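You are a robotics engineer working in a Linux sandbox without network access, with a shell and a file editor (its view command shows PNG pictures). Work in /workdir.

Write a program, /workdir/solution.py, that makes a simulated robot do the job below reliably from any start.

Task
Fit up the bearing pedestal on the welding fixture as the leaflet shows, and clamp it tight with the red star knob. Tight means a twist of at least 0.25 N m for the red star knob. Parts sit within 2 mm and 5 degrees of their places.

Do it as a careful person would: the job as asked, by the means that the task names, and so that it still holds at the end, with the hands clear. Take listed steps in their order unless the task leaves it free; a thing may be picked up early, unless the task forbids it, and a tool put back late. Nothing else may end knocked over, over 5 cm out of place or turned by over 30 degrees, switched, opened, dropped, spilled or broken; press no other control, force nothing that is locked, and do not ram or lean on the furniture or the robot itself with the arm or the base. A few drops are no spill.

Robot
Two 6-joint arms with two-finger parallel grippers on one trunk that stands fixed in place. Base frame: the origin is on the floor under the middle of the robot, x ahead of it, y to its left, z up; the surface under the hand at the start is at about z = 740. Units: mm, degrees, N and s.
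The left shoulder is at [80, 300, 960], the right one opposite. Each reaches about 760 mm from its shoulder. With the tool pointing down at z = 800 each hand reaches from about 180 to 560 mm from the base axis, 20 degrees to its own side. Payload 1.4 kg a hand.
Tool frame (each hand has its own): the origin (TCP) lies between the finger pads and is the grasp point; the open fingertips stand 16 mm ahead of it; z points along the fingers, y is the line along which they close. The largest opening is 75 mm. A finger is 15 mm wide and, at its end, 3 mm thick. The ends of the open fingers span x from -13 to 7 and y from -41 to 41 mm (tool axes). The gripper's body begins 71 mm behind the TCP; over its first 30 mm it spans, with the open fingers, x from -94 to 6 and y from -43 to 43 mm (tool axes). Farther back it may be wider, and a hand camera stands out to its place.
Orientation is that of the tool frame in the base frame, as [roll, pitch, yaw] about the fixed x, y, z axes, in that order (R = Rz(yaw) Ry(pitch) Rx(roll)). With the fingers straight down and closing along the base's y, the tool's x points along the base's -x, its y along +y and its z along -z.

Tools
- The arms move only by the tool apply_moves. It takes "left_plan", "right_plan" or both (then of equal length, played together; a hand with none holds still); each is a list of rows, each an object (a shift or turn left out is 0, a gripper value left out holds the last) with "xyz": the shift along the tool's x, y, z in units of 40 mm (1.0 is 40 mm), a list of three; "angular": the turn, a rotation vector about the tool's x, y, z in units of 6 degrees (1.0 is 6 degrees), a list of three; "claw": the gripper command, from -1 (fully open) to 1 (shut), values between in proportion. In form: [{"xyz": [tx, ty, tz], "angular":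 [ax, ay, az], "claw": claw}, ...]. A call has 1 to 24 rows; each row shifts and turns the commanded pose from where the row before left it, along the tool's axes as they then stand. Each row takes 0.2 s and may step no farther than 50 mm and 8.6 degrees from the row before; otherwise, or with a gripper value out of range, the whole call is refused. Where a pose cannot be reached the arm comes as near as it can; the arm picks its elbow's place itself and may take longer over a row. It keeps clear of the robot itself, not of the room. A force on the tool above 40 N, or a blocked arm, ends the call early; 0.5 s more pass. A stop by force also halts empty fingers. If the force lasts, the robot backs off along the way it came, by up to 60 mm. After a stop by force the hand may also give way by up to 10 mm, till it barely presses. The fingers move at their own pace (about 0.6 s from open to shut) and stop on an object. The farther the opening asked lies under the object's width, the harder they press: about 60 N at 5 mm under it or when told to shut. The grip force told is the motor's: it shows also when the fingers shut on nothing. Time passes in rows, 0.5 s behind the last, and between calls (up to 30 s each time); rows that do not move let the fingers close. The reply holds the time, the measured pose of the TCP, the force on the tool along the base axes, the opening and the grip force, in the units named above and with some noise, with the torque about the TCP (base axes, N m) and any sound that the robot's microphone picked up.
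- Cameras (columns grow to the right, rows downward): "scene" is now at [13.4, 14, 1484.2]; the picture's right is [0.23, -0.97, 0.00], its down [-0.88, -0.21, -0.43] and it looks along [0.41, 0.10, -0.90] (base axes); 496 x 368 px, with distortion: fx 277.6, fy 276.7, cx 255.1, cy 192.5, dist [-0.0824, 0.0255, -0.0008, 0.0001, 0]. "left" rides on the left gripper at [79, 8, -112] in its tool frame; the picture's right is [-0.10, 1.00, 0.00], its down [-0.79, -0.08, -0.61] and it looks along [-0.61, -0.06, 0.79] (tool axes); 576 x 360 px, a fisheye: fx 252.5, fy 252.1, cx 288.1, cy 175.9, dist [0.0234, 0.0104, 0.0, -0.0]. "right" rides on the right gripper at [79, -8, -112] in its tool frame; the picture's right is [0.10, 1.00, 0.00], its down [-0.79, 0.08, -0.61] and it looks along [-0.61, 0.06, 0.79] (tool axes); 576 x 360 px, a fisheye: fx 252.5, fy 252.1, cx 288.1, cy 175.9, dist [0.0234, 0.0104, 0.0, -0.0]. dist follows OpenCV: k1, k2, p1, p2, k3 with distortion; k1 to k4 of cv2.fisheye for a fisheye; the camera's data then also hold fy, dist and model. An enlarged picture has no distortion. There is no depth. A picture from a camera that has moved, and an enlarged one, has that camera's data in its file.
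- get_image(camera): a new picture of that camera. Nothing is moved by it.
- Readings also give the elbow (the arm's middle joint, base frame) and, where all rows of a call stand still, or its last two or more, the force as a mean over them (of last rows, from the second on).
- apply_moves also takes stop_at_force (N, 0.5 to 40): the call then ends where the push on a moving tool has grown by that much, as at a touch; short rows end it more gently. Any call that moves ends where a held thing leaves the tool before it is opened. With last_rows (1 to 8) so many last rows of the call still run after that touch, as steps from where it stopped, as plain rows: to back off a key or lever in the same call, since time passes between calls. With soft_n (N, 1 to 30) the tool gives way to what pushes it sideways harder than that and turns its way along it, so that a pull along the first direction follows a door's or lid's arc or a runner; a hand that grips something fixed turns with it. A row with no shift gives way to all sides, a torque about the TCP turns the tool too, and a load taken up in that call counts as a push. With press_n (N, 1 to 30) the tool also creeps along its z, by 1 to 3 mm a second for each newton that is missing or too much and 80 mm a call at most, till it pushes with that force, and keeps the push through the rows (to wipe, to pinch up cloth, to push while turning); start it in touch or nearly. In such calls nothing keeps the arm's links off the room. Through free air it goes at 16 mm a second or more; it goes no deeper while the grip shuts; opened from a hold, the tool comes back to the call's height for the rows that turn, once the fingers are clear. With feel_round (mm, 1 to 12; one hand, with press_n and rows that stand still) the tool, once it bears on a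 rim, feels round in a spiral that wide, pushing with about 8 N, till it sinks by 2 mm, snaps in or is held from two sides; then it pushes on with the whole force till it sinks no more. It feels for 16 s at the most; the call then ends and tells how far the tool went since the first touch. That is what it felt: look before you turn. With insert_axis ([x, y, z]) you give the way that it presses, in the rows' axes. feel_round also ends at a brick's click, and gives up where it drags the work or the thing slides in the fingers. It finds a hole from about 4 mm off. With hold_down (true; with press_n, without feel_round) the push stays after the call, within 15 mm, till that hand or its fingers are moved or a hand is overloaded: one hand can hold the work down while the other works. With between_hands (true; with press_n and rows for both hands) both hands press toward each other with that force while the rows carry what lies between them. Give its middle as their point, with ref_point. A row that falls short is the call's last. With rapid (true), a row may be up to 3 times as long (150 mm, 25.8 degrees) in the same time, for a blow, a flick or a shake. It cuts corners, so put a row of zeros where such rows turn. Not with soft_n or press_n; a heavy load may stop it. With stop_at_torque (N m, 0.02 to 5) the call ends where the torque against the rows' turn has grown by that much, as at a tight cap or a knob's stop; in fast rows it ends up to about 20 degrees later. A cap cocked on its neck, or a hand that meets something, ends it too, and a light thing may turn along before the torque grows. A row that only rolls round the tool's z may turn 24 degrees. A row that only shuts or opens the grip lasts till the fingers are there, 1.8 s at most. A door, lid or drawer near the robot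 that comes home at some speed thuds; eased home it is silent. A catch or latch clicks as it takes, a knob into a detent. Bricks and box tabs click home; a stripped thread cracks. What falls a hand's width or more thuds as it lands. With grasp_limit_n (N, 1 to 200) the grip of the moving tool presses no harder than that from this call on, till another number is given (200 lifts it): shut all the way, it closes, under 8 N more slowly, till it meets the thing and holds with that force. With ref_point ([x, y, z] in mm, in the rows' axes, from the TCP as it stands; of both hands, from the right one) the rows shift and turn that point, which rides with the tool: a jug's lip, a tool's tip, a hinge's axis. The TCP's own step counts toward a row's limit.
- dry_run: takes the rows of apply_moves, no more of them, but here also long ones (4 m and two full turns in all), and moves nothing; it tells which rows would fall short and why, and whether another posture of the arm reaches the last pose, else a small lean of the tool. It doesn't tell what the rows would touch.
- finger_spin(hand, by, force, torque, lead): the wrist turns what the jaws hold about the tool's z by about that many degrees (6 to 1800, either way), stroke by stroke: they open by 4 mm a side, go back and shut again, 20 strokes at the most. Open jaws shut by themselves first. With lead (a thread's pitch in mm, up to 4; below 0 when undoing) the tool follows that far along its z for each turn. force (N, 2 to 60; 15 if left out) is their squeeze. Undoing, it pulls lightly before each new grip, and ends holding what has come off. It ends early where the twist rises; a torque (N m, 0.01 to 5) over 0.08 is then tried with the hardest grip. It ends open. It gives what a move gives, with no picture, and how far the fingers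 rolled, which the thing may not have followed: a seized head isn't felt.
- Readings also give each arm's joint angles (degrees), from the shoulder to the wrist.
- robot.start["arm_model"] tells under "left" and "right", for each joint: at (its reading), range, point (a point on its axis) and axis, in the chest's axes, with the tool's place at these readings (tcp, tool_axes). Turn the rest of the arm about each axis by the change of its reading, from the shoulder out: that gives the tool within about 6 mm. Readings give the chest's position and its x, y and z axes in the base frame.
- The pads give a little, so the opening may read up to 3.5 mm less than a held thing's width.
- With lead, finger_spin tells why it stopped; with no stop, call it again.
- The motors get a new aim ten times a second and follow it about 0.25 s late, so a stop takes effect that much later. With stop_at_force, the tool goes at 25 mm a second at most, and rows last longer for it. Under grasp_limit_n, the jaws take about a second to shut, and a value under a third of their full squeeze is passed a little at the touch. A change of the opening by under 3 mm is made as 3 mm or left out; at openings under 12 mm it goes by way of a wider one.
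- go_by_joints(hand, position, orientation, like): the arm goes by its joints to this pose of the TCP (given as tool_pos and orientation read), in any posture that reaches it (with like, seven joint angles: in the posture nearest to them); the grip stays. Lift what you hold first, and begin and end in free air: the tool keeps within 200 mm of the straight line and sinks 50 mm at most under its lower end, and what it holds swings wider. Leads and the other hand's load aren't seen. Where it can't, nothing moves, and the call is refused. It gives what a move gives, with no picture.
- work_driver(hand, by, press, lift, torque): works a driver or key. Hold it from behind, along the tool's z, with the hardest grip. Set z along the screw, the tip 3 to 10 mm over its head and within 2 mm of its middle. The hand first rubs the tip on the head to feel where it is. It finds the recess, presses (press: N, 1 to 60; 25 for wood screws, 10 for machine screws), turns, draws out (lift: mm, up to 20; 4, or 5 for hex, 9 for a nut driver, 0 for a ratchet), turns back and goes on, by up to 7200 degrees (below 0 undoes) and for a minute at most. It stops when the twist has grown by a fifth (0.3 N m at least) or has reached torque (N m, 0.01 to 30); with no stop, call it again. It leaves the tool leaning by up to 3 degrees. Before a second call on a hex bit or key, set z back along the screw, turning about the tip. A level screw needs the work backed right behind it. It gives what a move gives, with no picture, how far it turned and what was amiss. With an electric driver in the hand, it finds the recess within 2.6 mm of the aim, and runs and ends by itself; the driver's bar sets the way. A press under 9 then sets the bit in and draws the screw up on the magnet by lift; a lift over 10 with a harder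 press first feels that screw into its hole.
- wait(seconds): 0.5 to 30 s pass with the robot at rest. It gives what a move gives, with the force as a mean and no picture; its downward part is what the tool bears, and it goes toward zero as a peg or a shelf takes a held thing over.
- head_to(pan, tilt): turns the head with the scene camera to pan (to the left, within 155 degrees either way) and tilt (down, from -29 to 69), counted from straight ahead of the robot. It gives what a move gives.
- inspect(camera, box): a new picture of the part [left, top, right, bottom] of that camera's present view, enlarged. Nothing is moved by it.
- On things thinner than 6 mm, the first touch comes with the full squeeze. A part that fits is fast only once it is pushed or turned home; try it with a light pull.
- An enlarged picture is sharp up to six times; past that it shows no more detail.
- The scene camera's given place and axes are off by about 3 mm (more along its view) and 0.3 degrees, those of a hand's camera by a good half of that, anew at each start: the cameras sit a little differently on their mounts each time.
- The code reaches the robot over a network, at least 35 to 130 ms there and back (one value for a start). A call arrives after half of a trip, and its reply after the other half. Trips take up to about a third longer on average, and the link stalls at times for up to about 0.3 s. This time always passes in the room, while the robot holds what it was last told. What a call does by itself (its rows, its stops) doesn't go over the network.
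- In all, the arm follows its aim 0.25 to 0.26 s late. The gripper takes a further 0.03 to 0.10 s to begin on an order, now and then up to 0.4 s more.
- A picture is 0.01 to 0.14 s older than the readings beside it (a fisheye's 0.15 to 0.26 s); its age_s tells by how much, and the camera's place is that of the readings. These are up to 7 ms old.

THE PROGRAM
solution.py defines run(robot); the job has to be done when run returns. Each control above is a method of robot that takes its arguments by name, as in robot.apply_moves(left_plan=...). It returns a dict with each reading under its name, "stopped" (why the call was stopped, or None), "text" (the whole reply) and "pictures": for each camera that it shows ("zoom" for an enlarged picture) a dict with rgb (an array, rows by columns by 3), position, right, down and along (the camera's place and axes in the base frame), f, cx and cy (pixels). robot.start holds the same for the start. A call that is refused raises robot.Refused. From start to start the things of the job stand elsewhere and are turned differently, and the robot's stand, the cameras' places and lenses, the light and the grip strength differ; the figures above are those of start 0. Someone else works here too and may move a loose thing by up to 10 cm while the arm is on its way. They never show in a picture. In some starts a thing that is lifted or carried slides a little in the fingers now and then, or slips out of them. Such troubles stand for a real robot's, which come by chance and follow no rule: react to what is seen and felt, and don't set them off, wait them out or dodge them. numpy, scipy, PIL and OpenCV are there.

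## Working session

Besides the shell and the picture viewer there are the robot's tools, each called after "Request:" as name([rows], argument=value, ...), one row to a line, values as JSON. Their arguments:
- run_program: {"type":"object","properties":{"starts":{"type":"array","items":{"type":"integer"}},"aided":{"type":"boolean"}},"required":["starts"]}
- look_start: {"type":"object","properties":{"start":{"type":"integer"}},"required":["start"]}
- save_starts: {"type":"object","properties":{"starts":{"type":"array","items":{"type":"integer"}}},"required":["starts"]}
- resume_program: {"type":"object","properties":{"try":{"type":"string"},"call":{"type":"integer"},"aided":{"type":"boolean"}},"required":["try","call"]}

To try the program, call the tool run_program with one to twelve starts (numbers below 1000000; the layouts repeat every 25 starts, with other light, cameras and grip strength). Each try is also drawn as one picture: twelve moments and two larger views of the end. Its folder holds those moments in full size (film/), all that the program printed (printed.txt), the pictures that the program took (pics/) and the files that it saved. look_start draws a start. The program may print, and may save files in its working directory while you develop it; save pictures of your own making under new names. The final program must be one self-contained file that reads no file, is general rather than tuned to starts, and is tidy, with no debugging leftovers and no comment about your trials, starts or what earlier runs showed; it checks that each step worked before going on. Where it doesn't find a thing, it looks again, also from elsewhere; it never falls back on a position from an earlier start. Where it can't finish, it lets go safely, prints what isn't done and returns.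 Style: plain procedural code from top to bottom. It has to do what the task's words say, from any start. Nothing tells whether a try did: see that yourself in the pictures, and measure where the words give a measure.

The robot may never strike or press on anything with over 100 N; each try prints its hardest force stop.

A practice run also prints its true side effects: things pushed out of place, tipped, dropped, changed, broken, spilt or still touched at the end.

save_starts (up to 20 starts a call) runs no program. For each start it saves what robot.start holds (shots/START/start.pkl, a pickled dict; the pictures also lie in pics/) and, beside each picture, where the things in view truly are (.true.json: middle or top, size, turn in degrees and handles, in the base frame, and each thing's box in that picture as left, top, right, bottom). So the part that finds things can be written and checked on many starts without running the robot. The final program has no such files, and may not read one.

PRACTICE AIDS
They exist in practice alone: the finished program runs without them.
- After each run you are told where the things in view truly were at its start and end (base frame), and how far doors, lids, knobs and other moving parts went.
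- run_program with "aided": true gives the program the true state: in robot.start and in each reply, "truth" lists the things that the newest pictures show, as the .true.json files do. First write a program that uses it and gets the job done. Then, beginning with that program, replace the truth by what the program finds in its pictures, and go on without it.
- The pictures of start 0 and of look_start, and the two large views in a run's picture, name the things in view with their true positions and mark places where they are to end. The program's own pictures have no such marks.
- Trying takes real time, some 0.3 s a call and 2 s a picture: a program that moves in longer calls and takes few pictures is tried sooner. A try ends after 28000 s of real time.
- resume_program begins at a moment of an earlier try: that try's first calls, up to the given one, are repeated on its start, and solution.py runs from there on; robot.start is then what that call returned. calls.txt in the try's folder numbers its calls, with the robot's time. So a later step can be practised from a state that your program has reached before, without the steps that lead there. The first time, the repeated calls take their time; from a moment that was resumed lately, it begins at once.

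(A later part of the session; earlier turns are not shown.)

Request:
run_program(starts=[12,14,16,17,18,19,51,55,57,54])

```text
start 12: the program ran to its end; ended at 246 s after 151 calls; force stops 0; side effects: none; picture: runs/027_start12/film.png
truly, at the start (base frame, mm): locating pin middle [326.0, -183.0, 762.0], turned 125.0 degrees; locating pin middle [335.0, -387.0, 762.0], turned -13.0 degrees; foot plate middle [458.0, -56.0, 763.0], turned -90.0 degrees; top plate middle [554.0, -57.0, 763.0], turned -90.0 degrees; side plate middle [517.0, -484.0, 774.0], turned -54.0 degrees; cross web middle [442.0, -539.0, 769.0], turned -54.0 degrees; side plate middle [554.0, -457.0, 774.0], turned -54.0 degrees; cross web middle [479.0, -511.0, 769.0], turned -54.0 degrees; turned boss middle [334.0, -289.0, 751.0], turned 140.0 degrees; copper clamp pad middle [334.0, -76.0, 745.0], turned 117.0 degrees; red star knob middle [580.0, -180.0, 753.0], turned 120.0 degrees; burnt tip middle [380.0, 340.0, 869.0], turned -90.0 degrees; gas nozzle middle [380.0, 340.0, 856.0], turned -90.0 degrees; new tip middle [380.0, 190.0, 767.0], turned -90.0 degrees; tip holder middle [380.0, 190.0, 747.0], turned -90.0 degrees; pin holder middle [315.0, -505.0, 751.0], turned -90.0 degrees
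truly, at the end (base frame, mm): locating pin middle [470.0, -310.0, 781.0], turned 44.0 degrees; locating pin middle [470.0, -210.0, 781.0], turned 88.0 degrees; foot plate middle [457.0, -56.0, 763.0], turned -91.0 degrees; top plate middle [554.0, -57.0, 763.0], turned -90.0 degrees; side plate middle [517.0, -484.0, 774.0], turned -54.0 degrees; cross web middle [442.0, -539.0, 769.0], turned -54.0 degrees; side plate middle [554.0, -457.0, 774.0], turned -54.0 degrees; cross web middle [479.0, -511.0, 769.0], turned -54.0 degrees; turned boss middle [334.0, -289.0, 751.0], turned 140.0 degrees; copper clamp pad middle [334.0, -76.0, 745.0], turned 117.0 degrees; red star knob middle [580.0, -180.0, 753.0], turned 120.0 degrees; pin holder middle [315.0, -505.0, 751.0], turned -90.0 degrees; rusty flat bar middle [65.0, -992.0, 826.0], turned -88.0 degrees; rusty flat bar middle [-7.0, -991.0, 826.0], turned -86.0 degrees; rusty flat bar middle [207.0, -991.0, 826.0], turned -93.0 degrees; gas nozzle middle [380.0, 340.0, 856.0], turned -90.0 degrees
..............................................................................................................................................................................................................................................................................................................................................................................................................................................................................................................................................................................................................................................................................................................................................................................................................................................................................................................................................................................................................................................................................................................................................................................................................................................................................................................................................................................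........................................................................................................................................................................................................................................................................................................................................................................................................................................................................................................................................................................................................................................................................................................................................................................................................................................................................................................................................................................................................................................................................................................................................................................................... END 151 real 308 fitted 2

start 14: the program ran to its end; ended at 493 s after 303 calls; force stops 0; side effects: none; picture: runs/027_start14/film.png
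truly, at the start (base frame, mm): locating pin middle [277.0, -107.0, 762.0], turned 134.0 degrees; locating pin middle [379.0, -358.0, 762.0], turned -107.0 degrees; foot plate middle [406.0, 223.0, 763.0], turned -54.0 degrees; top plate middle [484.0, 279.0, 763.0], turned -54.0 degrees; side plate middle [542.0, -228.0, 774.0], turned -83.0 degrees; cross web middle [450.0, -239.0, 769.0], turned -83.0 degrees; side plate middle [587.0, -222.0, 774.0], turned -83.0 degrees; cross web middle [496.0, -233.0, 769.0], turned -83.0 degrees; turned boss middle [595.0, 250.0, 751.0], turned -53.0 degrees; copper clamp pad middle [293.0, 267.0, 745.0], turned -9.0 degrees; red star knob middle [356.0, -33.0, 753.0], turned 44.0 degrees; plate rest middle [445.0, 251.0, 750.0], turned -54.0 degrees; pin holder middle [315.0, -255.0, 751.0], turned -90.0 degrees; new tip middle [380.0, 440.0, 767.0], turned -90.0 degrees; plate holder middle [519.0, -230.0, 749.0], turned -83.0 degrees; tip holder middle [380.0, 440.0, 747.0], turned -90.0 degrees
truly, at the end (base frame, mm): locating pin middle [470.0, 40.0, 781.0], turned -105.0 degrees; foot plate middle [470.0, -9.0, 789.0], turned -90.0 degrees; top plate middle [484.0, 279.0, 763.0], turned -54.0 degrees; side plate middle [422.0, 1.0, 788.0], turned -90.0 degrees; cross web middle [450.0, -239.0, 769.0], turned -83.0 degrees; side plate middle [488.0, -9.0, 816.0], turned -90.0 degrees; cross web middle [496.0, -233.0, 769.0], turned -83.0 degrees; turned boss middle [595.0, 250.0, 751.0], turned -53.0 degrees; copper clamp pad middle [293.0, 267.0, 745.0], turned -9.0 degrees; red star knob middle [356.0, -33.0, 753.0], turned 44.0 degrees; rusty flat bar middle [65.0, -742.0, 826.0], turned -88.0 degrees; rusty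 flat bar middle [137.0, -739.0, 826.0], turned -88.0 degrees; rusty flat bar middle [-7.0, -741.0, 826.0], turned -86.0 degrees; rusty flat bar middle [207.0, -741.0, 826.0], turned -93.0 degrees; gas nozzle middle [380.0, 590.0, 856.0], turned -90.0 degrees; dull steel handle middle [127.0, -1002.0, 870.0], turned -73.0 degrees
....................................................................................................................................................................................................................................................................................................................................................................................................................................................................................................................................................................................................................................................................................................................................................................................................................................................................................................................................................................................................................................................................................................................................................................................................................................................................................................................................................................................................................................................................................................................................................................................................................................................................................................................................................................................................................................................................................................................................................................................................................................................................................................................................................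..................................................................................................................................................................................................................................................................................................................................................................................................................... END 303 real 647 fitted 4

start 16: the program ran to its end; ended at 195 s after 122 calls; force stops 0; side effects: none; picture: runs/027_start16/film.png
truly, at the start (base frame, mm): locating pin middle [277.0, -113.0, 762.0], turned 96.0 degrees; locating pin middle [242.0, -236.0, 762.0], turned 125.0 degrees; foot plate middle [455.0, 150.0, 763.0], turned -95.0 degrees; top plate middle [551.0, 142.0, 763.0], turned -95.0 degrees; side plate middle [553.0, -283.0, 774.0], turned -84.0 degrees; cross web middle [461.0, -292.0, 769.0], turned -84.0 degrees; side plate middle [598.0, -279.0, 774.0], turned -84.0 degrees; cross web middle [507.0, -288.0, 769.0], turned -84.0 degrees; turned boss middle [348.0, -136.0, 751.0], turned 172.0 degrees; copper clamp pad middle [320.0, 170.0, 745.0], turned 74.0 degrees; red star knob middle [315.0, -27.0, 753.0], turned -4.0 degrees; new tip middle [380.0, 390.0, 767.0], turned -90.0 degrees; pin holder middle [315.0, -305.0, 751.0], turned -90.0 degrees; tip holder middle [380.0, 390.0, 747.0], turned -90.0 degrees; plate holder middle [530.0, -285.0, 749.0], turned -84.0 degrees; scrap tray middle [540.0, 400.0, 754.0], turned -90.0 degrees
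truly, at the end (base frame, mm): locating pin middle [470.0, -10.0, 781.0], turned 56.0 degrees; locating pin middle [222.0, -302.0, 752.0], turned 164.0 degrees; foot plate middle [455.0, 150.0, 763.0], turned -95.0 degrees; top plate middle [551.0, 142.0, 763.0], turned -95.0 degrees; side plate middle [553.0, -283.0, 774.0], turned -84.0 degrees; cross web middle [461.0, -292.0, 769.0], turned -84.0 degrees; side plate middle [598.0, -279.0, 774.0], turned -84.0 degrees; cross web middle [507.0, -288.0, 769.0], turned -84.0 degrees; turned boss middle [348.0, -136.0, 751.0], turned 172.0 degrees; copper clamp pad middle [320.0, 170.0, 745.0], turned 74.0 degrees; red star knob middle [315.0, -27.0, 753.0], turned -4.0 degrees; rusty flat bar middle [65.0, -792.0, 826.0], turned -88.0 degrees; rusty flat bar middle [137.0, -789.0, 826.0], turned -88.0 degrees; rusty flat bar middle [-7.0, -791.0, 826.0], turned -86.0 degrees; rusty flat bar middle [207.0, -791.0, 826.0], turned -93.0 degrees; gas nozzle middle [380.0, 540.0, 856.0], turned -90.0 degrees
.............................................................................................................................................................................................................................................................................................................................................................................................................................................................................................................................................................................................................................................................................................................................................................................................................................................................................................................................................................................................................................................................................................................................................................................................................................................................................................................................................................................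............................................................................................................................................................................................................................................................................................................................................................................................................................................................................................................................................................................................................................................................................................................................................................................................................................................................................................................................................................................................................................................................................................................................................................................................ END 122 real 250 fitted 1

start 17: the program ran to its end; ended at 1229 s after 672 calls; force stops 0; side effects: none; picture: runs/027_start17/film.png
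truly, at the start (base frame, mm): locating pin middle [400.0, -263.0, 762.0], turned -55.0 degrees; locating pin middle [294.0, -105.0, 762.0], turned 152.0 degrees; foot plate middle [504.0, 97.0, 763.0], turned -58.0 degrees; top plate middle [585.0, 148.0, 763.0], turned -58.0 degrees; side plate middle [604.0, -345.0, 774.0], turned -93.0 degrees; cross web middle [512.0, -340.0, 769.0], turned -93.0 degrees; side plate middle [650.0, -348.0, 774.0], turned -93.0 degrees; cross web middle [558.0, -343.0, 769.0], turned -93.0 degrees; turned boss middle [547.0, 245.0, 751.0], turned 174.0 degrees; copper clamp pad middle [367.0, 42.0, 745.0], turned 61.0 degrees; red star knob middle [299.0, 130.0, 753.0], turned 39.0 degrees; new tip middle [430.0, 340.0, 767.0], turned -90.0 degrees; tip holder middle [430.0, 340.0, 747.0], turned -90.0 degrees; burnt tip middle [430.0, 490.0, 869.0], turned -90.0 degrees; gas nozzle middle [430.0, 490.0, 856.0], turned -90.0 degrees; scrap tray middle [590.0, 350.0, 754.0], turned -90.0 degrees
truly, at the end (base frame, mm): locating pin middle [520.0, -60.0, 781.0], turned 65.0 degrees; foot plate middle [521.0, -110.0, 789.0], turned -90.0 degrees; top plate middle [521.0, -110.0, 843.0], turned -90.0 degrees; side plate middle [503.0, -109.0, 816.0], turned -90.0 degrees; cross web middle [521.0, -137.0, 816.0], turned 0.0 degrees; side plate middle [539.0, -110.0, 816.0], turned -90.0 degrees; cross web middle [521.0, -83.0, 816.0], turned 0.0 degrees; turned boss middle [521.0, -110.0, 851.0], turned 115.0 degrees; copper clamp pad middle [520.0, -110.0, 867.0], turned 31.0 degrees; red star knob middle [520.0, -110.0, 885.0], turned 8.0 degrees; rusty flat bar middle [115.0, -842.0, 826.0], turned -88.0 degrees; rusty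 flat bar middle [43.0, -841.0, 826.0], turned -86.0 degrees; rusty flat bar middle [187.0, -839.0, 826.0], turned -88.0 degrees; rusty flat bar middle [257.0, -841.0, 826.0], turned -93.0 degrees; gas nozzle middle [430.0, 490.0, 856.0], turned -90.0 degrees
............................................................................................................................................................................................................................................................................................................................................................................................................................................................................................................................................................................................................................................................................................................................................................................................................................................................................................................................................................................................................................................................................................................................................................................................................................................................................................................................................................................................................................................................................................................................................................................................................................................................................................................................................................................................................................................................................................................................................................................................................................................................................................................................................................................................................................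........................................................................................................................................................................................................................................................................................................................................... END 672 real 1465 fitted 12

start 18: the program ran to its end; ended at 720 s after 457 calls; force stops 0; side effects: none; picture: runs/027_start18/film.png
truly, at the start (base frame, mm): locating pin middle [385.0, -243.0, 762.0], turned -7.0 degrees; locating pin middle [305.0, -182.0, 762.0], turned 23.0 degrees; foot plate middle [491.0, 140.0, 763.0], turned -89.0 degrees; top plate middle [587.0, 142.0, 763.0], turned -89.0 degrees; side plate middle [483.0, -386.0, 774.0], turned -81.0 degrees; cross web middle [392.0, -400.0, 769.0], turned -81.0 degrees; side plate middle [528.0, -380.0, 774.0], turned -81.0 degrees; cross web middle [437.0, -393.0, 769.0], turned -81.0 degrees; turned boss middle [336.0, 250.0, 751.0], turned 152.0 degrees; copper clamp pad middle [241.0, -218.0, 745.0], turned -117.0 degrees; red star knob middle [338.0, 94.0, 753.0], turned -42.0 degrees; new tip middle [380.0, 340.0, 767.0], turned -90.0 degrees; tip holder middle [380.0, 340.0, 747.0], turned -90.0 degrees; pin holder middle [315.0, -355.0, 751.0], turned -90.0 degrees; plate holder middle [460.0, -390.0, 749.0], turned -81.0 degrees; burnt tip middle [380.0, 490.0, 869.0], turned -90.0 degrees
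truly, at the end (base frame, mm): locating pin middle [470.0, -60.0, 781.0], turned 25.0 degrees; foot plate middle [470.0, -109.0, 789.0], turned -90.0 degrees; top plate middle [470.0, -109.0, 843.0], turned -90.0 degrees; side plate middle [452.0, -109.0, 816.0], turned -90.0 degrees; cross web middle [470.0, -136.0, 816.0], turned -1.0 degrees; side plate middle [488.0, -109.0, 816.0], turned -90.0 degrees; cross web middle [470.0, -83.0, 816.0], turned 0.0 degrees; turned boss middle [470.0, -110.0, 857.0], turned -95.0 degrees; copper clamp pad middle [241.0, -218.0, 745.0], turned -117.0 degrees; red star knob middle [338.0, 94.0, 753.0], turned -42.0 degrees; rusty flat bar middle [65.0, -842.0, 826.0], turned -88.0 degrees; rusty flat bar middle [137.0, -839.0, 826.0], turned -88.0 degrees; rusty flat bar middle [-7.0, -841.0, 826.0], turned -86.0 degrees; rusty flat bar middle [207.0, -841.0, 826.0], turned -93.0 degrees; gas nozzle middle [380.0, 490.0, 856.0], turned -90.0 degrees; pin holder middle [315.0, -355.0, 751.0], turned -90.0 degrees
..............................................................................................................................................................................................................................................................................................................................................................................................................................................................................................................................................................................................................................................................................................................................................................................................................................................................................................................................................................................................................................................................................................................................................................................................................................................................................................................................................................................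........................................................................................................................................................................................................................................................................................................................................................................................................................................................................................................................................................................................................................................................................................................................................................................................................................................................................................................................................................................................................................................................................................................................................................................................... END 457 real 915 fitted 9

start 19: the program ran to its end; ended at 654 s after 413 calls; force stops 0; side effects: none; picture: runs/027_start19/film.png
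truly, at the start (base frame, mm): locating pin middle [558.0, -191.0, 762.0], turned 4.0 degrees; locating pin middle [370.0, -466.0, 762.0], turned 29.0 degrees; foot plate middle [370.0, 143.0, 763.0], turned -64.0 degrees; top plate middle [457.0, 184.0, 763.0], turned -64.0 degrees; side plate middle [493.0, -359.0, 774.0], turned -84.0 degrees; cross web middle [402.0, -368.0, 769.0], turned -84.0 degrees; side plate middle [539.0, -354.0, 774.0], turned -84.0 degrees; cross web middle [447.0, -363.0, 769.0], turned -84.0 degrees; turned boss middle [241.0, -145.0, 751.0], turned 79.0 degrees; copper clamp pad middle [253.0, -1.0, 745.0], turned 99.0 degrees; red star knob middle [335.0, -141.0, 753.0], turned -81.0 degrees; new tip middle [380.0, 340.0, 767.0], turned -90.0 degrees; tip holder middle [380.0, 340.0, 747.0], turned -90.0 degrees; plate holder middle [470.0, -361.0, 749.0], turned -84.0 degrees; pin holder middle [315.0, -355.0, 751.0], turned -90.0 degrees; burnt tip middle [380.0, 490.0, 869.0], turned -90.0 degrees
truly, at the end (base frame, mm): locating pin middle [470.0, -60.0, 781.0], turned 84.0 degrees; foot plate middle [470.0, -110.0, 789.0], turned -90.0 degrees; top plate middle [470.0, -109.0, 843.0], turned -90.0 degrees; side plate middle [452.0, -109.0, 816.0], turned -90.0 degrees; cross web middle [470.0, -137.0, 816.0], turned -1.0 degrees; side plate middle [488.0, -110.0, 816.0], turned -90.0 degrees; cross web middle [470.0, -83.0, 816.0], turned 0.0 degrees; turned boss middle [241.0, -145.0, 751.0], turned 79.0 degrees; copper clamp pad middle [253.0, -1.0, 745.0], turned 99.0 degrees; red star knob middle [335.0, -141.0, 753.0], turned -81.0 degrees; pin holder middle [315.0, -355.0, 751.0], turned -90.0 degrees; plate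 holder middle [470.0, -361.0, 749.0], turned -85.0 degrees; gas nozzle middle [380.0, 490.0, 856.0], turned -90.0 degrees; plate rest middle [414.0, 164.0, 750.0], turned -64.0 degrees
......................................................................................................................................................................................................................................................................................................................................................................................................................................................................................................................................................................................................................................................................................................................................................................................................................................................................................................................................................................................................................................................................................................................................................................................................................................................................................................................................................................................................................................................................................................................................................................................................................................................................................................................................................................................................................................................................................................................................................................................................................................................................................................................................................................................................................................................................................................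................................................................................................................................................................................................................................................................... END 413 real 821 fitted 8

start 51: the program ran to its end; ended at 315 s after 190 calls; force stops 0; side effects: none; picture: runs/027_start51/film.png
truly, at the start (base frame, mm): locating pin middle [237.0, -295.0, 762.0], turned 57.0 degrees; locating pin middle [566.0, -109.0, 762.0], turned 118.0 degrees; foot plate middle [373.0, 215.0, 763.0], turned -66.0 degrees; top plate middle [461.0, 253.0, 763.0], turned -66.0 degrees; side plate middle [556.0, -285.0, 774.0], turned -85.0 degrees; cross web middle [464.0, -293.0, 769.0], turned -85.0 degrees; side plate middle [602.0, -281.0, 774.0], turned -85.0 degrees; cross web middle [510.0, -289.0, 769.0], turned -85.0 degrees; turned boss middle [255.0, 280.0, 751.0], turned -19.0 degrees; copper clamp pad middle [574.0, 132.0, 745.0], turned 94.0 degrees; red star knob middle [351.0, -51.0, 753.0], turned -177.0 degrees; plate rest middle [417.0, 234.0, 750.0], turned -66.0 degrees; pin holder middle [315.0, -255.0, 751.0], turned -90.0 degrees; new tip middle [380.0, 440.0, 767.0], turned -90.0 degrees; plate holder middle [533.0, -287.0, 749.0], turned -85.0 degrees; tip holder middle [380.0, 440.0, 747.0], turned -90.0 degrees
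truly, at the end (base frame, mm): locating pin middle [470.0, 40.0, 781.0], turned 76.0 degrees; locating pin middle [470.0, -60.0, 781.0], turned -161.0 degrees; foot plate middle [374.0, 219.0, 763.0], turned -66.0 degrees; top plate middle [461.0, 253.0, 763.0], turned -66.0 degrees; side plate middle [556.0, -285.0, 774.0], turned -85.0 degrees; cross web middle [464.0, -293.0, 769.0], turned -85.0 degrees; side plate middle [602.0, -281.0, 774.0], turned -85.0 degrees; cross web middle [510.0, -289.0, 769.0], turned -85.0 degrees; turned boss middle [255.0, 280.0, 751.0], turned -19.0 degrees; copper clamp pad middle [574.0, 132.0, 745.0], turned 94.0 degrees; red star knob middle [351.0, -51.0, 753.0], turned -177.0 degrees; rusty flat bar middle [65.0, -742.0, 826.0], turned -88.0 degrees; rusty flat bar middle [137.0, -739.0, 826.0], turned -88.0 degrees; rusty flat bar middle [-7.0, -741.0, 826.0], turned -86.0 degrees; rusty flat bar middle [207.0, -741.0, 826.0], turned -93.0 degrees; gas nozzle middle [380.0, 590.0, 856.0], turned -90.0 degrees
.............................................................................................................................................................................................................................................................................................................................................................................................................................................................................................................................................................................................................................................................................................................................................................................................................................................................................................................................................................................................................................................................................................................................................................................................................................................................................................................................................................................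............................................................................................................................................................................................................................................................................................................................................................................................................................................................................................................................................................................................................................................................................................................................................................................................................................................................................................................................................................................................................................................................................................................................................................................................ END 190 real 420 fitted 2

start 55: the program ran to its end; ended at 1199 s after 692 calls; force stops 0; side effects: none; picture: runs/027_start55/film.png
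truly, at the start (base frame, mm): locating pin middle [233.0, -127.0, 762.0], turned 179.0 degrees; locating pin middle [283.0, -341.0, 762.0], turned -92.0 degrees; foot plate middle [424.0, -43.0, 763.0], turned -105.0 degrees; top plate middle [517.0, -68.0, 763.0], turned -105.0 degrees; side plate middle [507.0, -519.0, 774.0], turned -84.0 degrees; cross web middle [415.0, -528.0, 769.0], turned -84.0 degrees; side plate middle [553.0, -514.0, 774.0], turned -84.0 degrees; cross web middle [461.0, -523.0, 769.0], turned -84.0 degrees; turned boss middle [602.0, -118.0, 751.0], turned -98.0 degrees; copper clamp pad middle [589.0, -192.0, 745.0], turned 12.0 degrees; red star knob middle [375.0, 106.0, 753.0], turned -118.0 degrees; burnt tip middle [380.0, 340.0, 869.0], turned -90.0 degrees; gas nozzle middle [380.0, 340.0, 856.0], turned -90.0 degrees; new tip middle [380.0, 190.0, 767.0], turned -90.0 degrees; pin holder middle [315.0, -505.0, 751.0], turned -90.0 degrees; tip holder middle [380.0, 190.0, 747.0], turned -90.0 degrees
truly, at the end (base frame, mm): locating pin middle [470.0, -210.0, 781.0], turned -82.0 degrees; locating pin middle [470.0, -310.0, 781.0], turned -51.0 degrees; foot plate middle [470.0, -260.0, 789.0], turned -90.0 degrees; top plate middle [469.0, -260.0, 843.0], turned -90.0 degrees; side plate middle [452.0, -260.0, 816.0], turned -90.0 degrees; cross web middle [470.0, -288.0, 816.0], turned 0.0 degrees; side plate middle [488.0, -260.0, 816.0], turned -90.0 degrees; cross web middle [470.0, -234.0, 816.0], turned 0.0 degrees; turned boss middle [470.0, -260.0, 851.0], turned -108.0 degrees; copper clamp pad middle [470.0, -260.0, 867.0], turned 27.0 degrees; red star knob middle [470.0, -260.0, 885.0], turned 180.0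 degrees; pin holder middle [315.0, -505.0, 751.0], turned -90.0 degrees; rusty flat bar middle [65.0, -992.0, 826.0], turned -88.0 degrees; rusty flat bar middle [137.0, -989.0, 826.0], turned -88.0 degrees; rusty flat bar middle [207.0, -991.0, 826.0], turned -93.0 degrees; gas nozzle middle [380.0, 340.0, 856.0], turned -90.0 degrees
.............................................................................................................................................................................................................................................................................................................................................................................................................................................................................................................................................................................................................................................................................................................................................................................................................................................................................................................................................................................................................................................................................................................................................................................................................................................................................................................................................................................................................................................................................................................................................................................................................................................................................................................................................................................................................................................................................................................................................................................................................................................................................................................................................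.......................................................................................................................................................................................................................................................................................................................................................................................................................... END 692 real 1366 fitted 12

start 57: the program ran to its end; ended at 413 s after 246 calls; force stops 0; side effects: none; picture: runs/027_start57/film.png
truly, at the start (base frame, mm): locating pin middle [341.0, -107.0, 762.0], turned -98.0 degrees; locating pin middle [292.0, -309.0, 762.0], turned -36.0 degrees; foot plate middle [511.0, 263.0, 763.0], turned -94.0 degrees; top plate middle [607.0, 256.0, 763.0], turned -94.0 degrees; side plate middle [579.0, -267.0, 774.0], turned -119.0 degrees; cross web middle [499.0, -223.0, 769.0], turned -119.0 degrees; side plate middle [620.0, -290.0, 774.0], turned -119.0 degrees; cross web middle [539.0, -245.0, 769.0], turned -119.0 degrees; turned boss middle [400.0, -60.0, 751.0], turned 37.0 degrees; copper clamp pad middle [470.0, 141.0, 745.0], turned -105.0 degrees; red star knob middle [358.0, 140.0, 753.0], turned -111.0 degrees; pin holder middle [365.0, -255.0, 751.0], turned -90.0 degrees; new tip middle [430.0, 440.0, 767.0], turned -90.0 degrees; tip holder middle [430.0, 440.0, 747.0], turned -90.0 degrees; plate holder middle [559.0, -256.0, 749.0], turned -119.0 degrees; plate rest middle [559.0, 260.0, 750.0], turned -94.0 degrees
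truly, at the end (base frame, mm): locating pin middle [520.0, 40.0, 781.0], turned -120.0 degrees; foot plate middle [520.0, -10.0, 789.0], turned -90.0 degrees; top plate middle [607.0, 256.0, 763.0], turned -94.0 degrees; side plate middle [560.0, -259.0, 775.0], turned -119.0 degrees; cross web middle [499.0, -223.0, 769.0], turned -119.0 degrees; side plate middle [538.0, -9.0, 816.0], turned -90.0 degrees; cross web middle [537.0, -244.0, 769.0], turned -119.0 degrees; turned boss middle [400.0, -60.0, 751.0], turned 37.0 degrees; copper clamp pad middle [470.0, 141.0, 745.0], turned -105.0 degrees; red star knob middle [358.0, 140.0, 753.0], turned -111.0 degrees; rusty flat bar middle [115.0, -742.0, 826.0], turned -88.0 degrees; rusty flat bar middle [43.0, -741.0, 826.0], turned -86.0 degrees; rusty flat bar middle [187.0, -739.0, 826.0], turned -88.0 degrees; rusty flat bar middle [257.0, -741.0, 826.0], turned -93.0 degrees; gas nozzle middle [430.0, 590.0, 856.0], turned -90.0 degrees; dull steel handle middle [177.0, -1002.0, 870.0], turned -73.0 degrees
..................................................................................................................................................................................................................................................................................................................................................................................................................................................................................................................................................................................................................................................................................................................................................................................................................................................................................................................................................................................................................................................................................................................................................................................................................................................................................................................................................................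....................................................................................................................................................................................................................................................................................................................................................................................................................................................................................................................................................................................................................................................................................................................................................................................................................................................................................................................................................................................................................................................................................................................................................................................................... END 246 real 560 fitted 4

start 54: the program ran to its end; ended at 1066 s after 663 calls; force stops 0; side effects: none; picture: runs/027_start54/film.png
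truly, at the start (base frame, mm): locating pin middle [364.0, -178.0, 762.0], turned 43.0 degrees; locating pin middle [567.0, -224.0, 762.0], turned 8.0 degrees; foot plate middle [420.0, 220.0, 763.0], turned -72.0 degrees; top plate middle [512.0, 249.0, 763.0], turned -72.0 degrees; side plate middle [511.0, -352.0, 774.0], turned -110.0 degrees; cross web middle [425.0, -320.0, 769.0], turned -110.0 degrees; side plate middle [555.0, -368.0, 774.0], turned -110.0 degrees; cross web middle [468.0, -336.0, 769.0], turned -110.0 degrees; turned boss middle [588.0, 93.0, 751.0], turned -40.0 degrees; copper clamp pad middle [568.0, 8.0, 745.0], turned -159.0 degrees; red star knob middle [255.0, 175.0, 753.0], turned -66.0 degrees; new tip middle [380.0, 390.0, 767.0], turned -90.0 degrees; pin holder middle [315.0, -305.0, 751.0], turned -90.0 degrees; tip holder middle [380.0, 390.0, 747.0], turned -90.0 degrees; plate rest middle [466.0, 234.0, 750.0], turned -72.0 degrees; plate holder middle [490.0, -344.0, 749.0], turned -110.0 degrees
truly, at the end (base frame, mm): locating pin middle [470.0, -9.0, 781.0], turned 78.0 degrees; foot plate middle [470.0, -59.0, 789.0], turned -90.0 degrees; top plate middle [470.0, -59.0, 843.0], turned -91.0 degrees; side plate middle [452.0, -59.0, 816.0], turned -90.0 degrees; cross web middle [470.0, -87.0, 816.0], turned -1.0 degrees; side plate middle [488.0, -60.0, 816.0], turned -90.0 degrees; cross web middle [471.0, -33.0, 816.0], turned 0.0 degrees; turned boss middle [470.0, -60.0, 851.0], turned -59.0 degrees; copper clamp pad middle [471.0, -60.0, 867.0], turned 161.0 degrees; red star knob middle [255.0, 175.0, 753.0], turned -66.0 degrees; plate rest middle [466.0, 234.0, 750.0], turned -72.0 degrees; new tip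 middle [380.0, 390.0, 767.0], turned -90.0 degrees; tip holder middle [380.0, 390.0, 747.0], turned -90.0 degrees; gas nozzle middle [380.0, 540.0, 856.0], turned -90.0 degrees; scrap tray middle [540.0, 400.0, 754.0], turned -90.0 degrees
...............................................................................................................................................................................................................................................................................................................................................................................................................................................................................................................................................................................................................................................................................................................................................................................................................................................................................................................................................................................................................................................................................................................................................................................................................................................................................................................................................................................................................................................................................................................................................................................................................................................................................................................................................................................................................................................................................................................................................................................................................................................................................................................................................................................................................................................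........................................................................................................................................................................................................................................................................................................................ END 663 real 1146 fitted 10
```

```bash
cd /workdir; cat > dev/ev.sh <<'P'
#!/bin/bash
# events per start of a run
for d in /workdir/runs/$1_start*; do echo "=== ${d##*/}"; grep -E 'Trying|Giving|STOP|SOUND|ABORT|slipped|Traceback|Error|Not done|FOUND' $d/printed.txt | grep -v 'torque against' | cut -c1-${2:-130} | uniq; done
P
chmod +x dev/ev.sh; dev/ev.sh 027
```

```text
=== 027_start12
[124] STOP stopped in row 7 (right hand): the held thing left the tool; the commanded pose is now the measured one
Trying again: the right hand met something.
The foot plate has slipped out of the fingers.
Trying again: the foot plate is nowhere to be seen.
ABORT too many
=== 027_start14
Trying again: the second side plate is not where it was.
Trying again: the second side plate is nowhere to be seen.
ABORT too many
=== 027_start16
Trying again: the second pin is not where it was.
Trying again: the second pin is nowhere to be seen.
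ABORT too many
=== 027_start17
Trying again: the boss does not sit right.
[659] STOP stopped in row 4 (right hand): the torque grew by the amount asked; the commanded pose is now the measured one
Not done: []
=== 027_start18
[381] STOP stopped in row 7 (right hand): the held thing left the tool; the commanded pose is now the measured one
Trying again: the right hand met something.
The boss has slipped out of the fingers.
Trying again: the pad is nowhere to be seen.
ABORT too many
=== 027_start19
Trying again: the boss has moved.
ABORT too many
=== 027_start51
[163] STOP stopped in row 9 (left hand): the held thing left the tool; the commanded pose is now the measured one
Trying again: the left hand met something.
The foot plate has slipped out of the fingers.
Trying again: the foot plate is nowhere to be seen.
ABORT too many
=== 027_start54
Trying again: the fingers did not get round the knob.
ABORT too many
=== 027_start55
[427] STOP stopped in row 5 (right hand): the held thing left the tool; the commanded pose is now the measured one
Trying again: the right hand met something.
The pad has slipped out of the fingers.
[489] STOP stopped in row 9 (right hand): the held thing left the tool; the commanded pose is now the measured one
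Trying again: the right hand met something.
The knob has slipped out of the fingers.
[680] STOP stopped in row 3 (right hand): the torque grew by the amount asked; the commanded pose is now the measured one
Not done: []
=== 027_start57
[220] STOP stopped in row 5 (right hand): the held thing left the tool; the commanded pose is now the measured one
Trying again: the right hand met something.
The second side plate has slipped out of the fingers.
Trying again: the second side plate is nowhere to be seen.
ABORT too many
```

```bash
cd /workdir; show(){ echo "=== $1"; awk -v a=$2 -v b=$3 '{ if (match($0,/^\[[0-9]+\]/)) n=substr($0,2,RLENGTH-2)+0; if (n>=a && n<=b) print }' runs/$1/printed.txt | grep -v '^\.\.\.' | cut -c1-${4:-150}; }; declare -f show > dev/show.sh; show 027_start14 225 290; show 027_start16 70 115;  show 027_start18 378 440 | grep -v down; show 027_start19 365 420 | head -30; show 027_start54 490 560 | head -40
```

```text
=== 027_start14
[226]   see right fixture 0.62 [-0.   -0.06  0.02  0.06 -0.01 -0.01] 
[226]   see right foot plate 0.76 [-0.32  0.02 -0.04  0.1   0.07  0.08] 
[226]   see right second side plate 0.77 [ 0.05 -0.01 -0.03 -0.1   0.02  0.02] 
[226]   over second side plate 5.5 [-0.3   0.46 -4.74  0.24  0.1  -0.08]
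[227]     down 6.7 stuck 1 miss [ 0.46  1.14 -0.03] lead [-1.81  0.87 -1.15] F [3.11 2.77 5.8 ]
[228]     down 6.4 stuck 1 miss [0.31 0.9  0.06] lead [-1.49  1.67 -1.15] F [1.73 1.14 9.11]
[229]     down 6.6 stuck 1 miss [0.98 1.69 0.39] lead [-1.28  2.3  -1.15] F [ 2.72  1.78 11.26]
[230]     down 6.5 stuck 0 miss [-0.33 -1.15  0.39] lead [-0.6   3.48 -1.15] F [3.49 3.09 9.45]
[231]     down 5.9 stuck 1 miss [-0.02 -0.95  0.51] lead [-0.83  2.68 -5.88] F [ 1.39  1.26 14.94]
[234]   see right fixture 0.67 [-0.2  -0.08  0.11  0.07 -0.04 -0.  ] 
[234]   see right foot plate 0.77 [-0.42  0.07 -0.01  0.07  0.07  0.04] 
[234]   see right second side plate 0.8 [-0.06 -0.12 -0.06 -0.23  0.04  0.01] 
[234]   over second side plate 5.5 [-0.98  1.49 -6.29 -0.06  0.18  0.61]
[235]     down 10.9 stuck 0 miss [-0.1   2.74  0.79] lead [-0.07  0.28  0.48] F [-1.05 -0.65 -1.65]
[236]     down 6.5 stuck 0 miss [0.88 1.82 0.51] lead [-0.14  2.2  -3.58] F [2.99 1.73 1.82]
[237]     down 6.2 stuck 1 miss [0.85 1.94 0.4 ] lead [ 0.47  3.48 -4.9 ] F [1.12 0.6  8.  ]
[238]     down 8.2 stuck 1 miss [-1.74 -1.38  0.06] lead [ 1.06  4.83 -4.9 ] F [0.99 1.19 9.98]
[239]     down 8.7 stuck 1 miss [-1.42  0.46 -0.25] lead [-0.16  3.87 -4.9 ] F [3.64 1.43 8.98]
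[240]     down 8.5 stuck 0 miss [ 1.86 -0.64 -0.28] lead [-1.15  4.19 -4.9 ] F [1.64 1.54 6.48]
[241]     down 7.7 stuck 0 miss [ 0.6  -1.02 -0.23] lead [ 0.15  3.75 -7.  ] F [-1.35 -0.86  8.19]
[242]     down 7.6 stuck 1 miss [ 0.39 -1.   -0.32] lead [ 0.57  3.03 -7.  ] F [-2.19 -1.59  8.17]
[245]   see right fixture 0.63 [-0.09 -0.12  0.2   0.05 -0.03 -0.01] 
[245]   see right foot plate 0.61 [-0.39  0.13 -0.03  0.08  0.07 -0.01] 
[245]   see right second side plate 0.81 [-0.08 -5.79 -1.85 -5.98  0.04  0.01] UP
[245]   over second side plate 5.5 [  5.17   0.96 -11.72   0.01  -5.89   0.  ]
[246]     down 12.1 stuck 0 miss [ 3.18  2.91 -0.24] lead [-0.39  0.68  0.46] F [ 6.62  5.03 -2.16]
[247]     down 12.9 stuck 0 miss [-0.08 -0.21 -0.34] lead [ 1.84  2.72 -0.25] F [ 0.98 -0.04 -1.2 ]
[248]     down 11.2 stuck 0 miss [-0.41 -0.96  0.09] lead [ 1.78  2.58 -2.99] F [-0.32 -0.04  0.75]
[249]     down 9.6 done miss [-0.46 -0.63  0.11] lead [ 1.5   1.9  -5.96] F [-0.09 -0.27  0.4 ]
[251]   see right fixture 0.7 [-0.06 -0.19  0.    0.09 -0.01 -0.03] 
[251]   see right foot plate 0.68 [-0.16  0.06 -0.04  0.06  0.02  0.03] 
[251]   see right second side plate 0.8 [ 0.01  0.06 -0.05 -0.08  0.04  0.05] 
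[251]   over second side plate 5.5 [-0.1  -0.76 -4.36 -0.17 -0.04  0.02]
[252]     down 6.1 stuck 1 miss [0.54 0.12 0.04] lead [ 1.03  1.29 -5.99] F [0.55 0.74 5.88]
[253]     down 5.6 stuck 1 miss [-4.16  0.89  0.35] lead [ 1.41  1.37 -5.99] F [0.79 0.11 7.21]
[254]     down 4.8 stuck 0 miss [-5.19  1.7   0.44] lead [-1.51  1.99 -5.99] F [2.12 0.85 7.82]
[255]     down 4.4 stuck 0 miss [-5.63  1.3   0.36] lead [-5.14  3.18 -7.  ] F [-0.09 -1.22  7.91]
[256]     down 3.6 stuck 1 miss [-6.04  0.69  0.34] lead [-7.    4.09 -7.  ] F [-5.23 -5.98  6.37]
[257]     down -1.8 done miss [ 6.44 -1.84 -0.34] lead [-7.    4.58 -7.  ] F [-1.15 -0.8  -0.13]
[259]   see right fixture 0.92 [-0.05  0.05  0.11 -0.06  0.03  0.01] 
[259]   see right second side plate 0.85 [ -0.35 -16.24   3.21 -16.68   0.58  -0.29] UP
[263]   see right second side plate 0.2 [-2.18  1.5  -0.31 12.28 -0.61  0.93] UP
[267]   see right second side plate 0.16 [-1.52  0.41  1.13  4.68 -0.5   2.23] UP
[271]   see right second side plate 0.28 [ 0.28 14.55  3.29 37.48  2.37  0.7 ] UP
[274]   see right second side plate 0.35 [ 4.57 12.99  2.34 21.34  7.82  0.7 ] UP
Trying again: the second side plate is not where it was.
[276] CHECKPOINT second side plate t 474 real 622
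[287] spot second side plate 0.58 [689.49  43.07 739.97  77.  ]
Trying again: the second side plate is nowhere to be seen.
[287] CHECKPOINT second side plate t 485 real 634
=== 027_start16
[70]   see right fixture 0.92 [ 0.09 -0.02  0.01 -0.01 -0.08 -0.02] 
[70]   see right first pin 0.92 [ 0.97  0.26 -0.44 -0.26 -0.57 -0.  ] UP
[74]   see right first pin 0.89 [-1.15 -0.   -0.26  0.89  0.99  0.  ] 
[74] SEATED? first pin [1.02 0.51 0.66] [-0.99 -0.28  0.51]
[74] CHECKPOINT second pin t 140 real 184
[74] PLAN second pin right (20, 5) (-40, 5) 0.8 18.5 40 True [ 241.33 -235.8   740.  ]
[81]   see right second pin 0.0 [-0.18 -0.07 -0.01 -0.    0.    0.  ] 
[84]   see right second pin 0.0 [-0.17 -0.05 -0.01 -0.    0.    0.  ] 
[89]   see right second pin 0.0 [ 0.23  0.31 -0.01  0.    0.   -0.  ] 
[94]   see right second pin 0.0 [ 0.49  0.24 -0.    0.    0.   -0.  ] 
Trying again: the second pin is not where it was.
[96] CHECKPOINT second pin t 182 real 226
[106] spot second pin 0.62 [ 216.65 -297.66  740.01    0.  ]
Trying again: the second pin is nowhere to be seen.
[106] CHECKPOINT second pin t 190 real 238
[114] spot second pin 0.68 [ 212.46 -306.36  739.94    0.  ]
Trying again: the second pin is nowhere to be seen.
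[114] CHECKPOINT second pin t 192 real 244
=== 027_start18
[380]   see right boss 0.79 [ 0.27  0.99  0.05  0.12 -0.19  0.  ] 
[381] STOP stopped in row 7 (right hand): the held thing left the tool; the commanded pose is now the measured one
Trying again: the right hand met something.
The boss has slipped out of the fingers.
[381] CHECKPOINT boss t 629 real 815
[392] spot boss 1.04 [389.85 238.17 740.     0.  ]
[392] PLAN boss left (50, 35) (-50, 35) 1.7 7.5 50 True [389.85 238.17 740.  ]
[397]   see left boss 0.77 [ 4.26  5.46 -3.97  0.13 -0.16 -0.02] 
[400]   see left boss 0.77 [-0.06 -0.4  -0.68  0.09 -0.11 -0.  ] 
[406] gripped boss 32.3 [-1.45 -0.72  0.51 -0.25  0.49 -0.  ]
[409]   see left boss 0.65 [ 0.74 -0.02 -0.68  0.02 -0.15 -0.  ] 
[414]   see left fixture 0.69 [-0.32 -0.03  0.49 -0.26  0.12  0.04] 
[414]   see left top plate 0.75 [-1.41  0.26  1.41  0.34 -0.2   0.28] 
[414]   see left boss 0.71 [ 0.53  0.6  -2.52  1.52 -1.34  0.  ] UP
[414]   over boss 41.39999999999999 [ 1.26 -4.03 -5.14  0.56  0.31 -0.22]
[422]   see left fixture 0.76 [-0.25 -0.1   0.5  -0.13  0.08  0.03] 
[422]   see left top plate 0.63 [-0.4  -0.16 -0.94  0.06 -0.13 -0.08] 
[422]   see left boss 0.74 [-0.    0.01 -0.01  0.    0.    0.  ] 
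[422]   over boss 5.3 [ 0.57  0.66 -1.37 -0.16 -0.09  0.23]
[425]   see left fixture 0.95 [ 0.33  0.42 -0.29  0.03 -0.06 -0.13] 
[425]   see left boss 0.77 [-0.05 -0.16 -0.18 -0.16  0.13  0.  ] 
[429]   see left boss 0.82 [ 0.18 -0.04  0.74  0.17 -0.18  0.  ] 
[429] SEATED? boss [0.88 0.97 0.33] [0.53 0.71 0.97]
[429] CHECKPOINT pad t 700 real 893
=== 027_start19
[365]   see left fixture 0.93 [-0.15  0.05  0.04  0.    0.07 -0.05] 
[365]   see left top plate 0.9 [-0.02 -0.11 -0.07  0.02  0.21  0.02] 
[369]   see left top plate 0.8 [-0.55 -0.25 -0.42 -0.07  0.34 -0.04] 
[369] SEATED? top plate [0.43 0.55 0.37] [ 0.07 -0.42  0.55]
[369] CHECKPOINT boss t 585 real 764
[369] PLAN boss right (-40, 20) (20, 20) 0.9 7.5 50 True [ 246.16 -146.55  740.  ]
[378]   see right boss 0.83 [-0.52  2.04  1.81 -0.26  0.04 -0.  ] 
[381]   see right boss 0.06 [ 7.76 -5.05  0.1  -0.    0.02  0.  ] UP
Trying again: the boss has moved.
[383] CHECKPOINT boss t 615 real 785
[383] PLAN boss right (-40, 20) (20, 20) 0.9 7.5 50 True [ 246.15 -144.61  740.75]
[388]   see right boss 0.77 [-0.21 -0.24  0.84 -0.19 -0.    0.02] 
[391]   see right boss 0.04 [-0.37  0.21 -0.27 -0.   -0.06 -0.02] 
Trying again: the boss has moved.
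[393] CHECKPOINT boss t 628 real 797
[393] PLAN boss right (-40, 20) (20, 20) 0.9 7.5 50 True [ 246.08 -144.76  741.02]
[398]   see right boss 0.69 [-0.09 -0.12  0.48 -0.12  0.03  0.01] 
[401]   see right boss 0.05 [-0.12  0.05 -0.09  0.   -0.02 -0.01] 
Trying again: the boss has moved.
[403] CHECKPOINT boss t 641 real 808
[403] PLAN boss right (-40, 20) (20, 20) 0.9 7.5 50 True [ 246.05 -144.84  741.13]
[408]   see right boss 0.75 [-0.22 -0.06  0.37 -0.11 -0.01  0.  ] 
[411]   see right boss 0.07 [ 0.02  0.07  0.   -0.    0.   -0.01] 
Trying again: the boss has moved.
[413] CHECKPOINT boss t 654 real 821
ABORT too many
=== 027_start54
[490]     down 33.0 stuck 0 miss [-1.61 -2.86  0.34] lead [-1.75  5.63 -7.  ] F [-2.07 -7.14  0.04]
[491]     down 33.7 stuck 1 miss [-0.65 -0.73  0.27] lead [-2.88  3.63 -7.  ] F [ 1.63  5.65 -2.74]
[492]     down 41.0 stuck 0 miss [1.1  2.06 0.25] lead [-3.33  3.12 -7.  ] F [-0.47 -3.75  1.72]
[493]     down 43.9 stuck 0 miss [ 0.09 -1.11  0.22] lead [-2.56  4.56 -7.  ] F [-1.38 -4.62 -0.18]
[494]     down 44.8 stuck 1 miss [ 0.35 -0.17  0.02] lead [-2.5   3.79 -7.  ] F [-1.5  -2.95 -1.81]
[495]     down 50.8 stuck 0 miss [0.61 2.08 0.01] lead [-2.25  3.67 -7.  ] F [0.22 0.03 2.19]
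[496]     down 54.8 stuck 0 miss [-0.24 -2.41 -0.18] lead [-1.83  5.12 -7.  ] F [-2.79 -7.71  0.04]
[497]     down 54.8 stuck 1 miss [ 0.71  0.34 -0.18] lead [-2.    3.44 -7.  ] F [ 2.81  7.57 -1.73]
[500]   see right knob 0.86 [ 0.5  -0.36  0.47 -0.05 -0.17  0.04] 
[501]     down 45.3 stuck 0 miss [-1.2  -0.27  0.67] lead [ 1.54 -0.35  0.39] F [-2.96 -7.29  0.93]
[502]     down 40.9 stuck 0 miss [-1.22 -0.67  0.57] lead [ 0.71 -0.54 -3.62] F [-0.31 -0.17  2.34]
[503]     down 34.9 stuck 0 miss [-1.53 -0.97  0.55] lead [-0.15 -1.01 -4.88] F [-0.96 -1.88  2.46]
[504]     down 29.0 stuck 0 miss [-0.72 -1.1   0.49] lead [-1.22 -1.69 -4.93] F [-0.6  -1.03  2.3 ]
[505]     down 27.9 stuck 0 miss [-0.64 -0.86  0.5 ] lead [-1.72 -2.46 -5.03] F [-1.52 -2.57  2.39]
[506]     down 27.7 stuck 0 miss [-0.56 -0.88  0.49] lead [-2.17 -3.06 -7.  ] F [-1.11 -2.41  2.3 ]
[507]     down 26.4 stuck 1 miss [-0.24 -0.05  0.41] lead [-2.56 -3.68 -7.  ] F [-0.41 -0.59  1.92]
[508]     down 27.0 stuck 0 miss [-0.3  -0.24  0.41] lead [ -2.8   -3.72 -11.49] F [-0.66 -0.96  1.99]
[509]     down 29.9 stuck 0 miss [-1.07 -2.61  0.31] lead [-3.01 -3.89 -7.  ] F [-1.69 -4.9  -1.05]
[510]     down 30.6 stuck 1 miss [ 0.54  0.64 -0.1 ] lead [-3.76 -5.72 -7.  ] F [ 0.87  4.07 -2.38]
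[511]     down 37.6 stuck 0 miss [ 0.99  0.62 -0.2 ] lead [-3.38 -5.27 -7.  ] F [-0.58 -1.56  2.09]
[512]     down 39.7 stuck 0 miss [-0.16 -0.82 -0.27] lead [-2.68 -4.83 -7.  ] F [ 1.17  3.85 -1.1 ]
[513]     down 41.0 stuck 1 miss [-0.35 -1.04 -0.26] lead [-2.79 -5.41 -7.  ] F [ 1.94  6.32 -2.3 ]
[514]     down 47.3 stuck 0 miss [ 1.1   2.86 -0.28] lead [-3.04 -6.14 -7.  ] F [-0.92 -3.74  1.95]
[515]     down 53.4 stuck 0 miss [-1.03 -2.83 -0.27] lead [-2.27 -4.13 -7.  ] F [-2.98 -7.63  0.11]
[516]     down 54.0 stuck 1 miss [ 0.12  0.6  -0.18] lead [-2.99 -6.12 -7.  ] F [ 0.37  2.02 -1.53]
[519]   see right knob 0.86 [ 0.31  0.38 -0.48 -0.01 -0.1   0.08] 
[520]     down 47.1 stuck 0 miss [-1.84  0.03  1.27] lead [-0.76  0.2  -0.48] F [0.6  0.49 1.94]
[521]     down 42.4 stuck 0 miss [-1.62 -0.92  0.81] lead [-2.05  0.22 -1.36] F [-0.07 -1.3   2.72]
[522]     down 35.6 stuck 0 miss [0.09 0.09 0.28] lead [-3.19 -0.42 -2.38] F [-0.1  -0.48  2.66]
[523]     down 30.2 stuck 0 miss [ 1.21 -0.45  0.16] lead [-3.12 -0.36 -1.77] F [ 0.2  -0.34  2.69]
[524]     down 28.6 stuck 0 miss [ 1.33 -0.12  0.19] lead [-2.27 -0.67 -2.27] F [-0.11 -0.09  2.  ]
[525]     down 28.6 stuck 0 miss [ 1.52 -0.05  0.08] lead [-1.34 -0.75 -5.79] F [-0.61  0.06  2.23]
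[526]     down 28.3 stuck 0 miss [1.55 0.05 0.08] lead [-0.28 -0.79 -7.  ] F [-0.51 -0.89  1.99]
[527]     down 27.8 stuck 1 miss [1.65 0.33 0.08] lead [ 0.81 -0.76 -7.  ] F [-1.04 -2.89  1.84]
[528]     down 27.9 stuck 0 miss [1.65 0.32 0.07] lead [  2.46  -0.42 -12.3 ] F [-1.21 -2.97  2.08]
[529]     down 28.5 stuck 0 miss [ 1.26 -0.58 -0.6 ] lead [ 3.61 -0.2  -7.  ] F [-1.7  -3.11 -1.29]
[530]     down 31.0 stuck 1 miss [-1.04 -2.01 -0.41] lead [ 4.49 -0.6  -7.  ] F [-2.59 -5.18 -0.74]
[531]     down 35.4 stuck 0 miss [-0.79  2.31 -0.44] lead [ 3.77 -2.01 -7.  ] F [-0.16 -0.5   2.48]
[532]     down 38.4 stuck 0 miss [-1.58 -2.37 -0.25] lead [ 3.21 -0.4  -7.  ] F [-2.59 -8.24  0.58]
```

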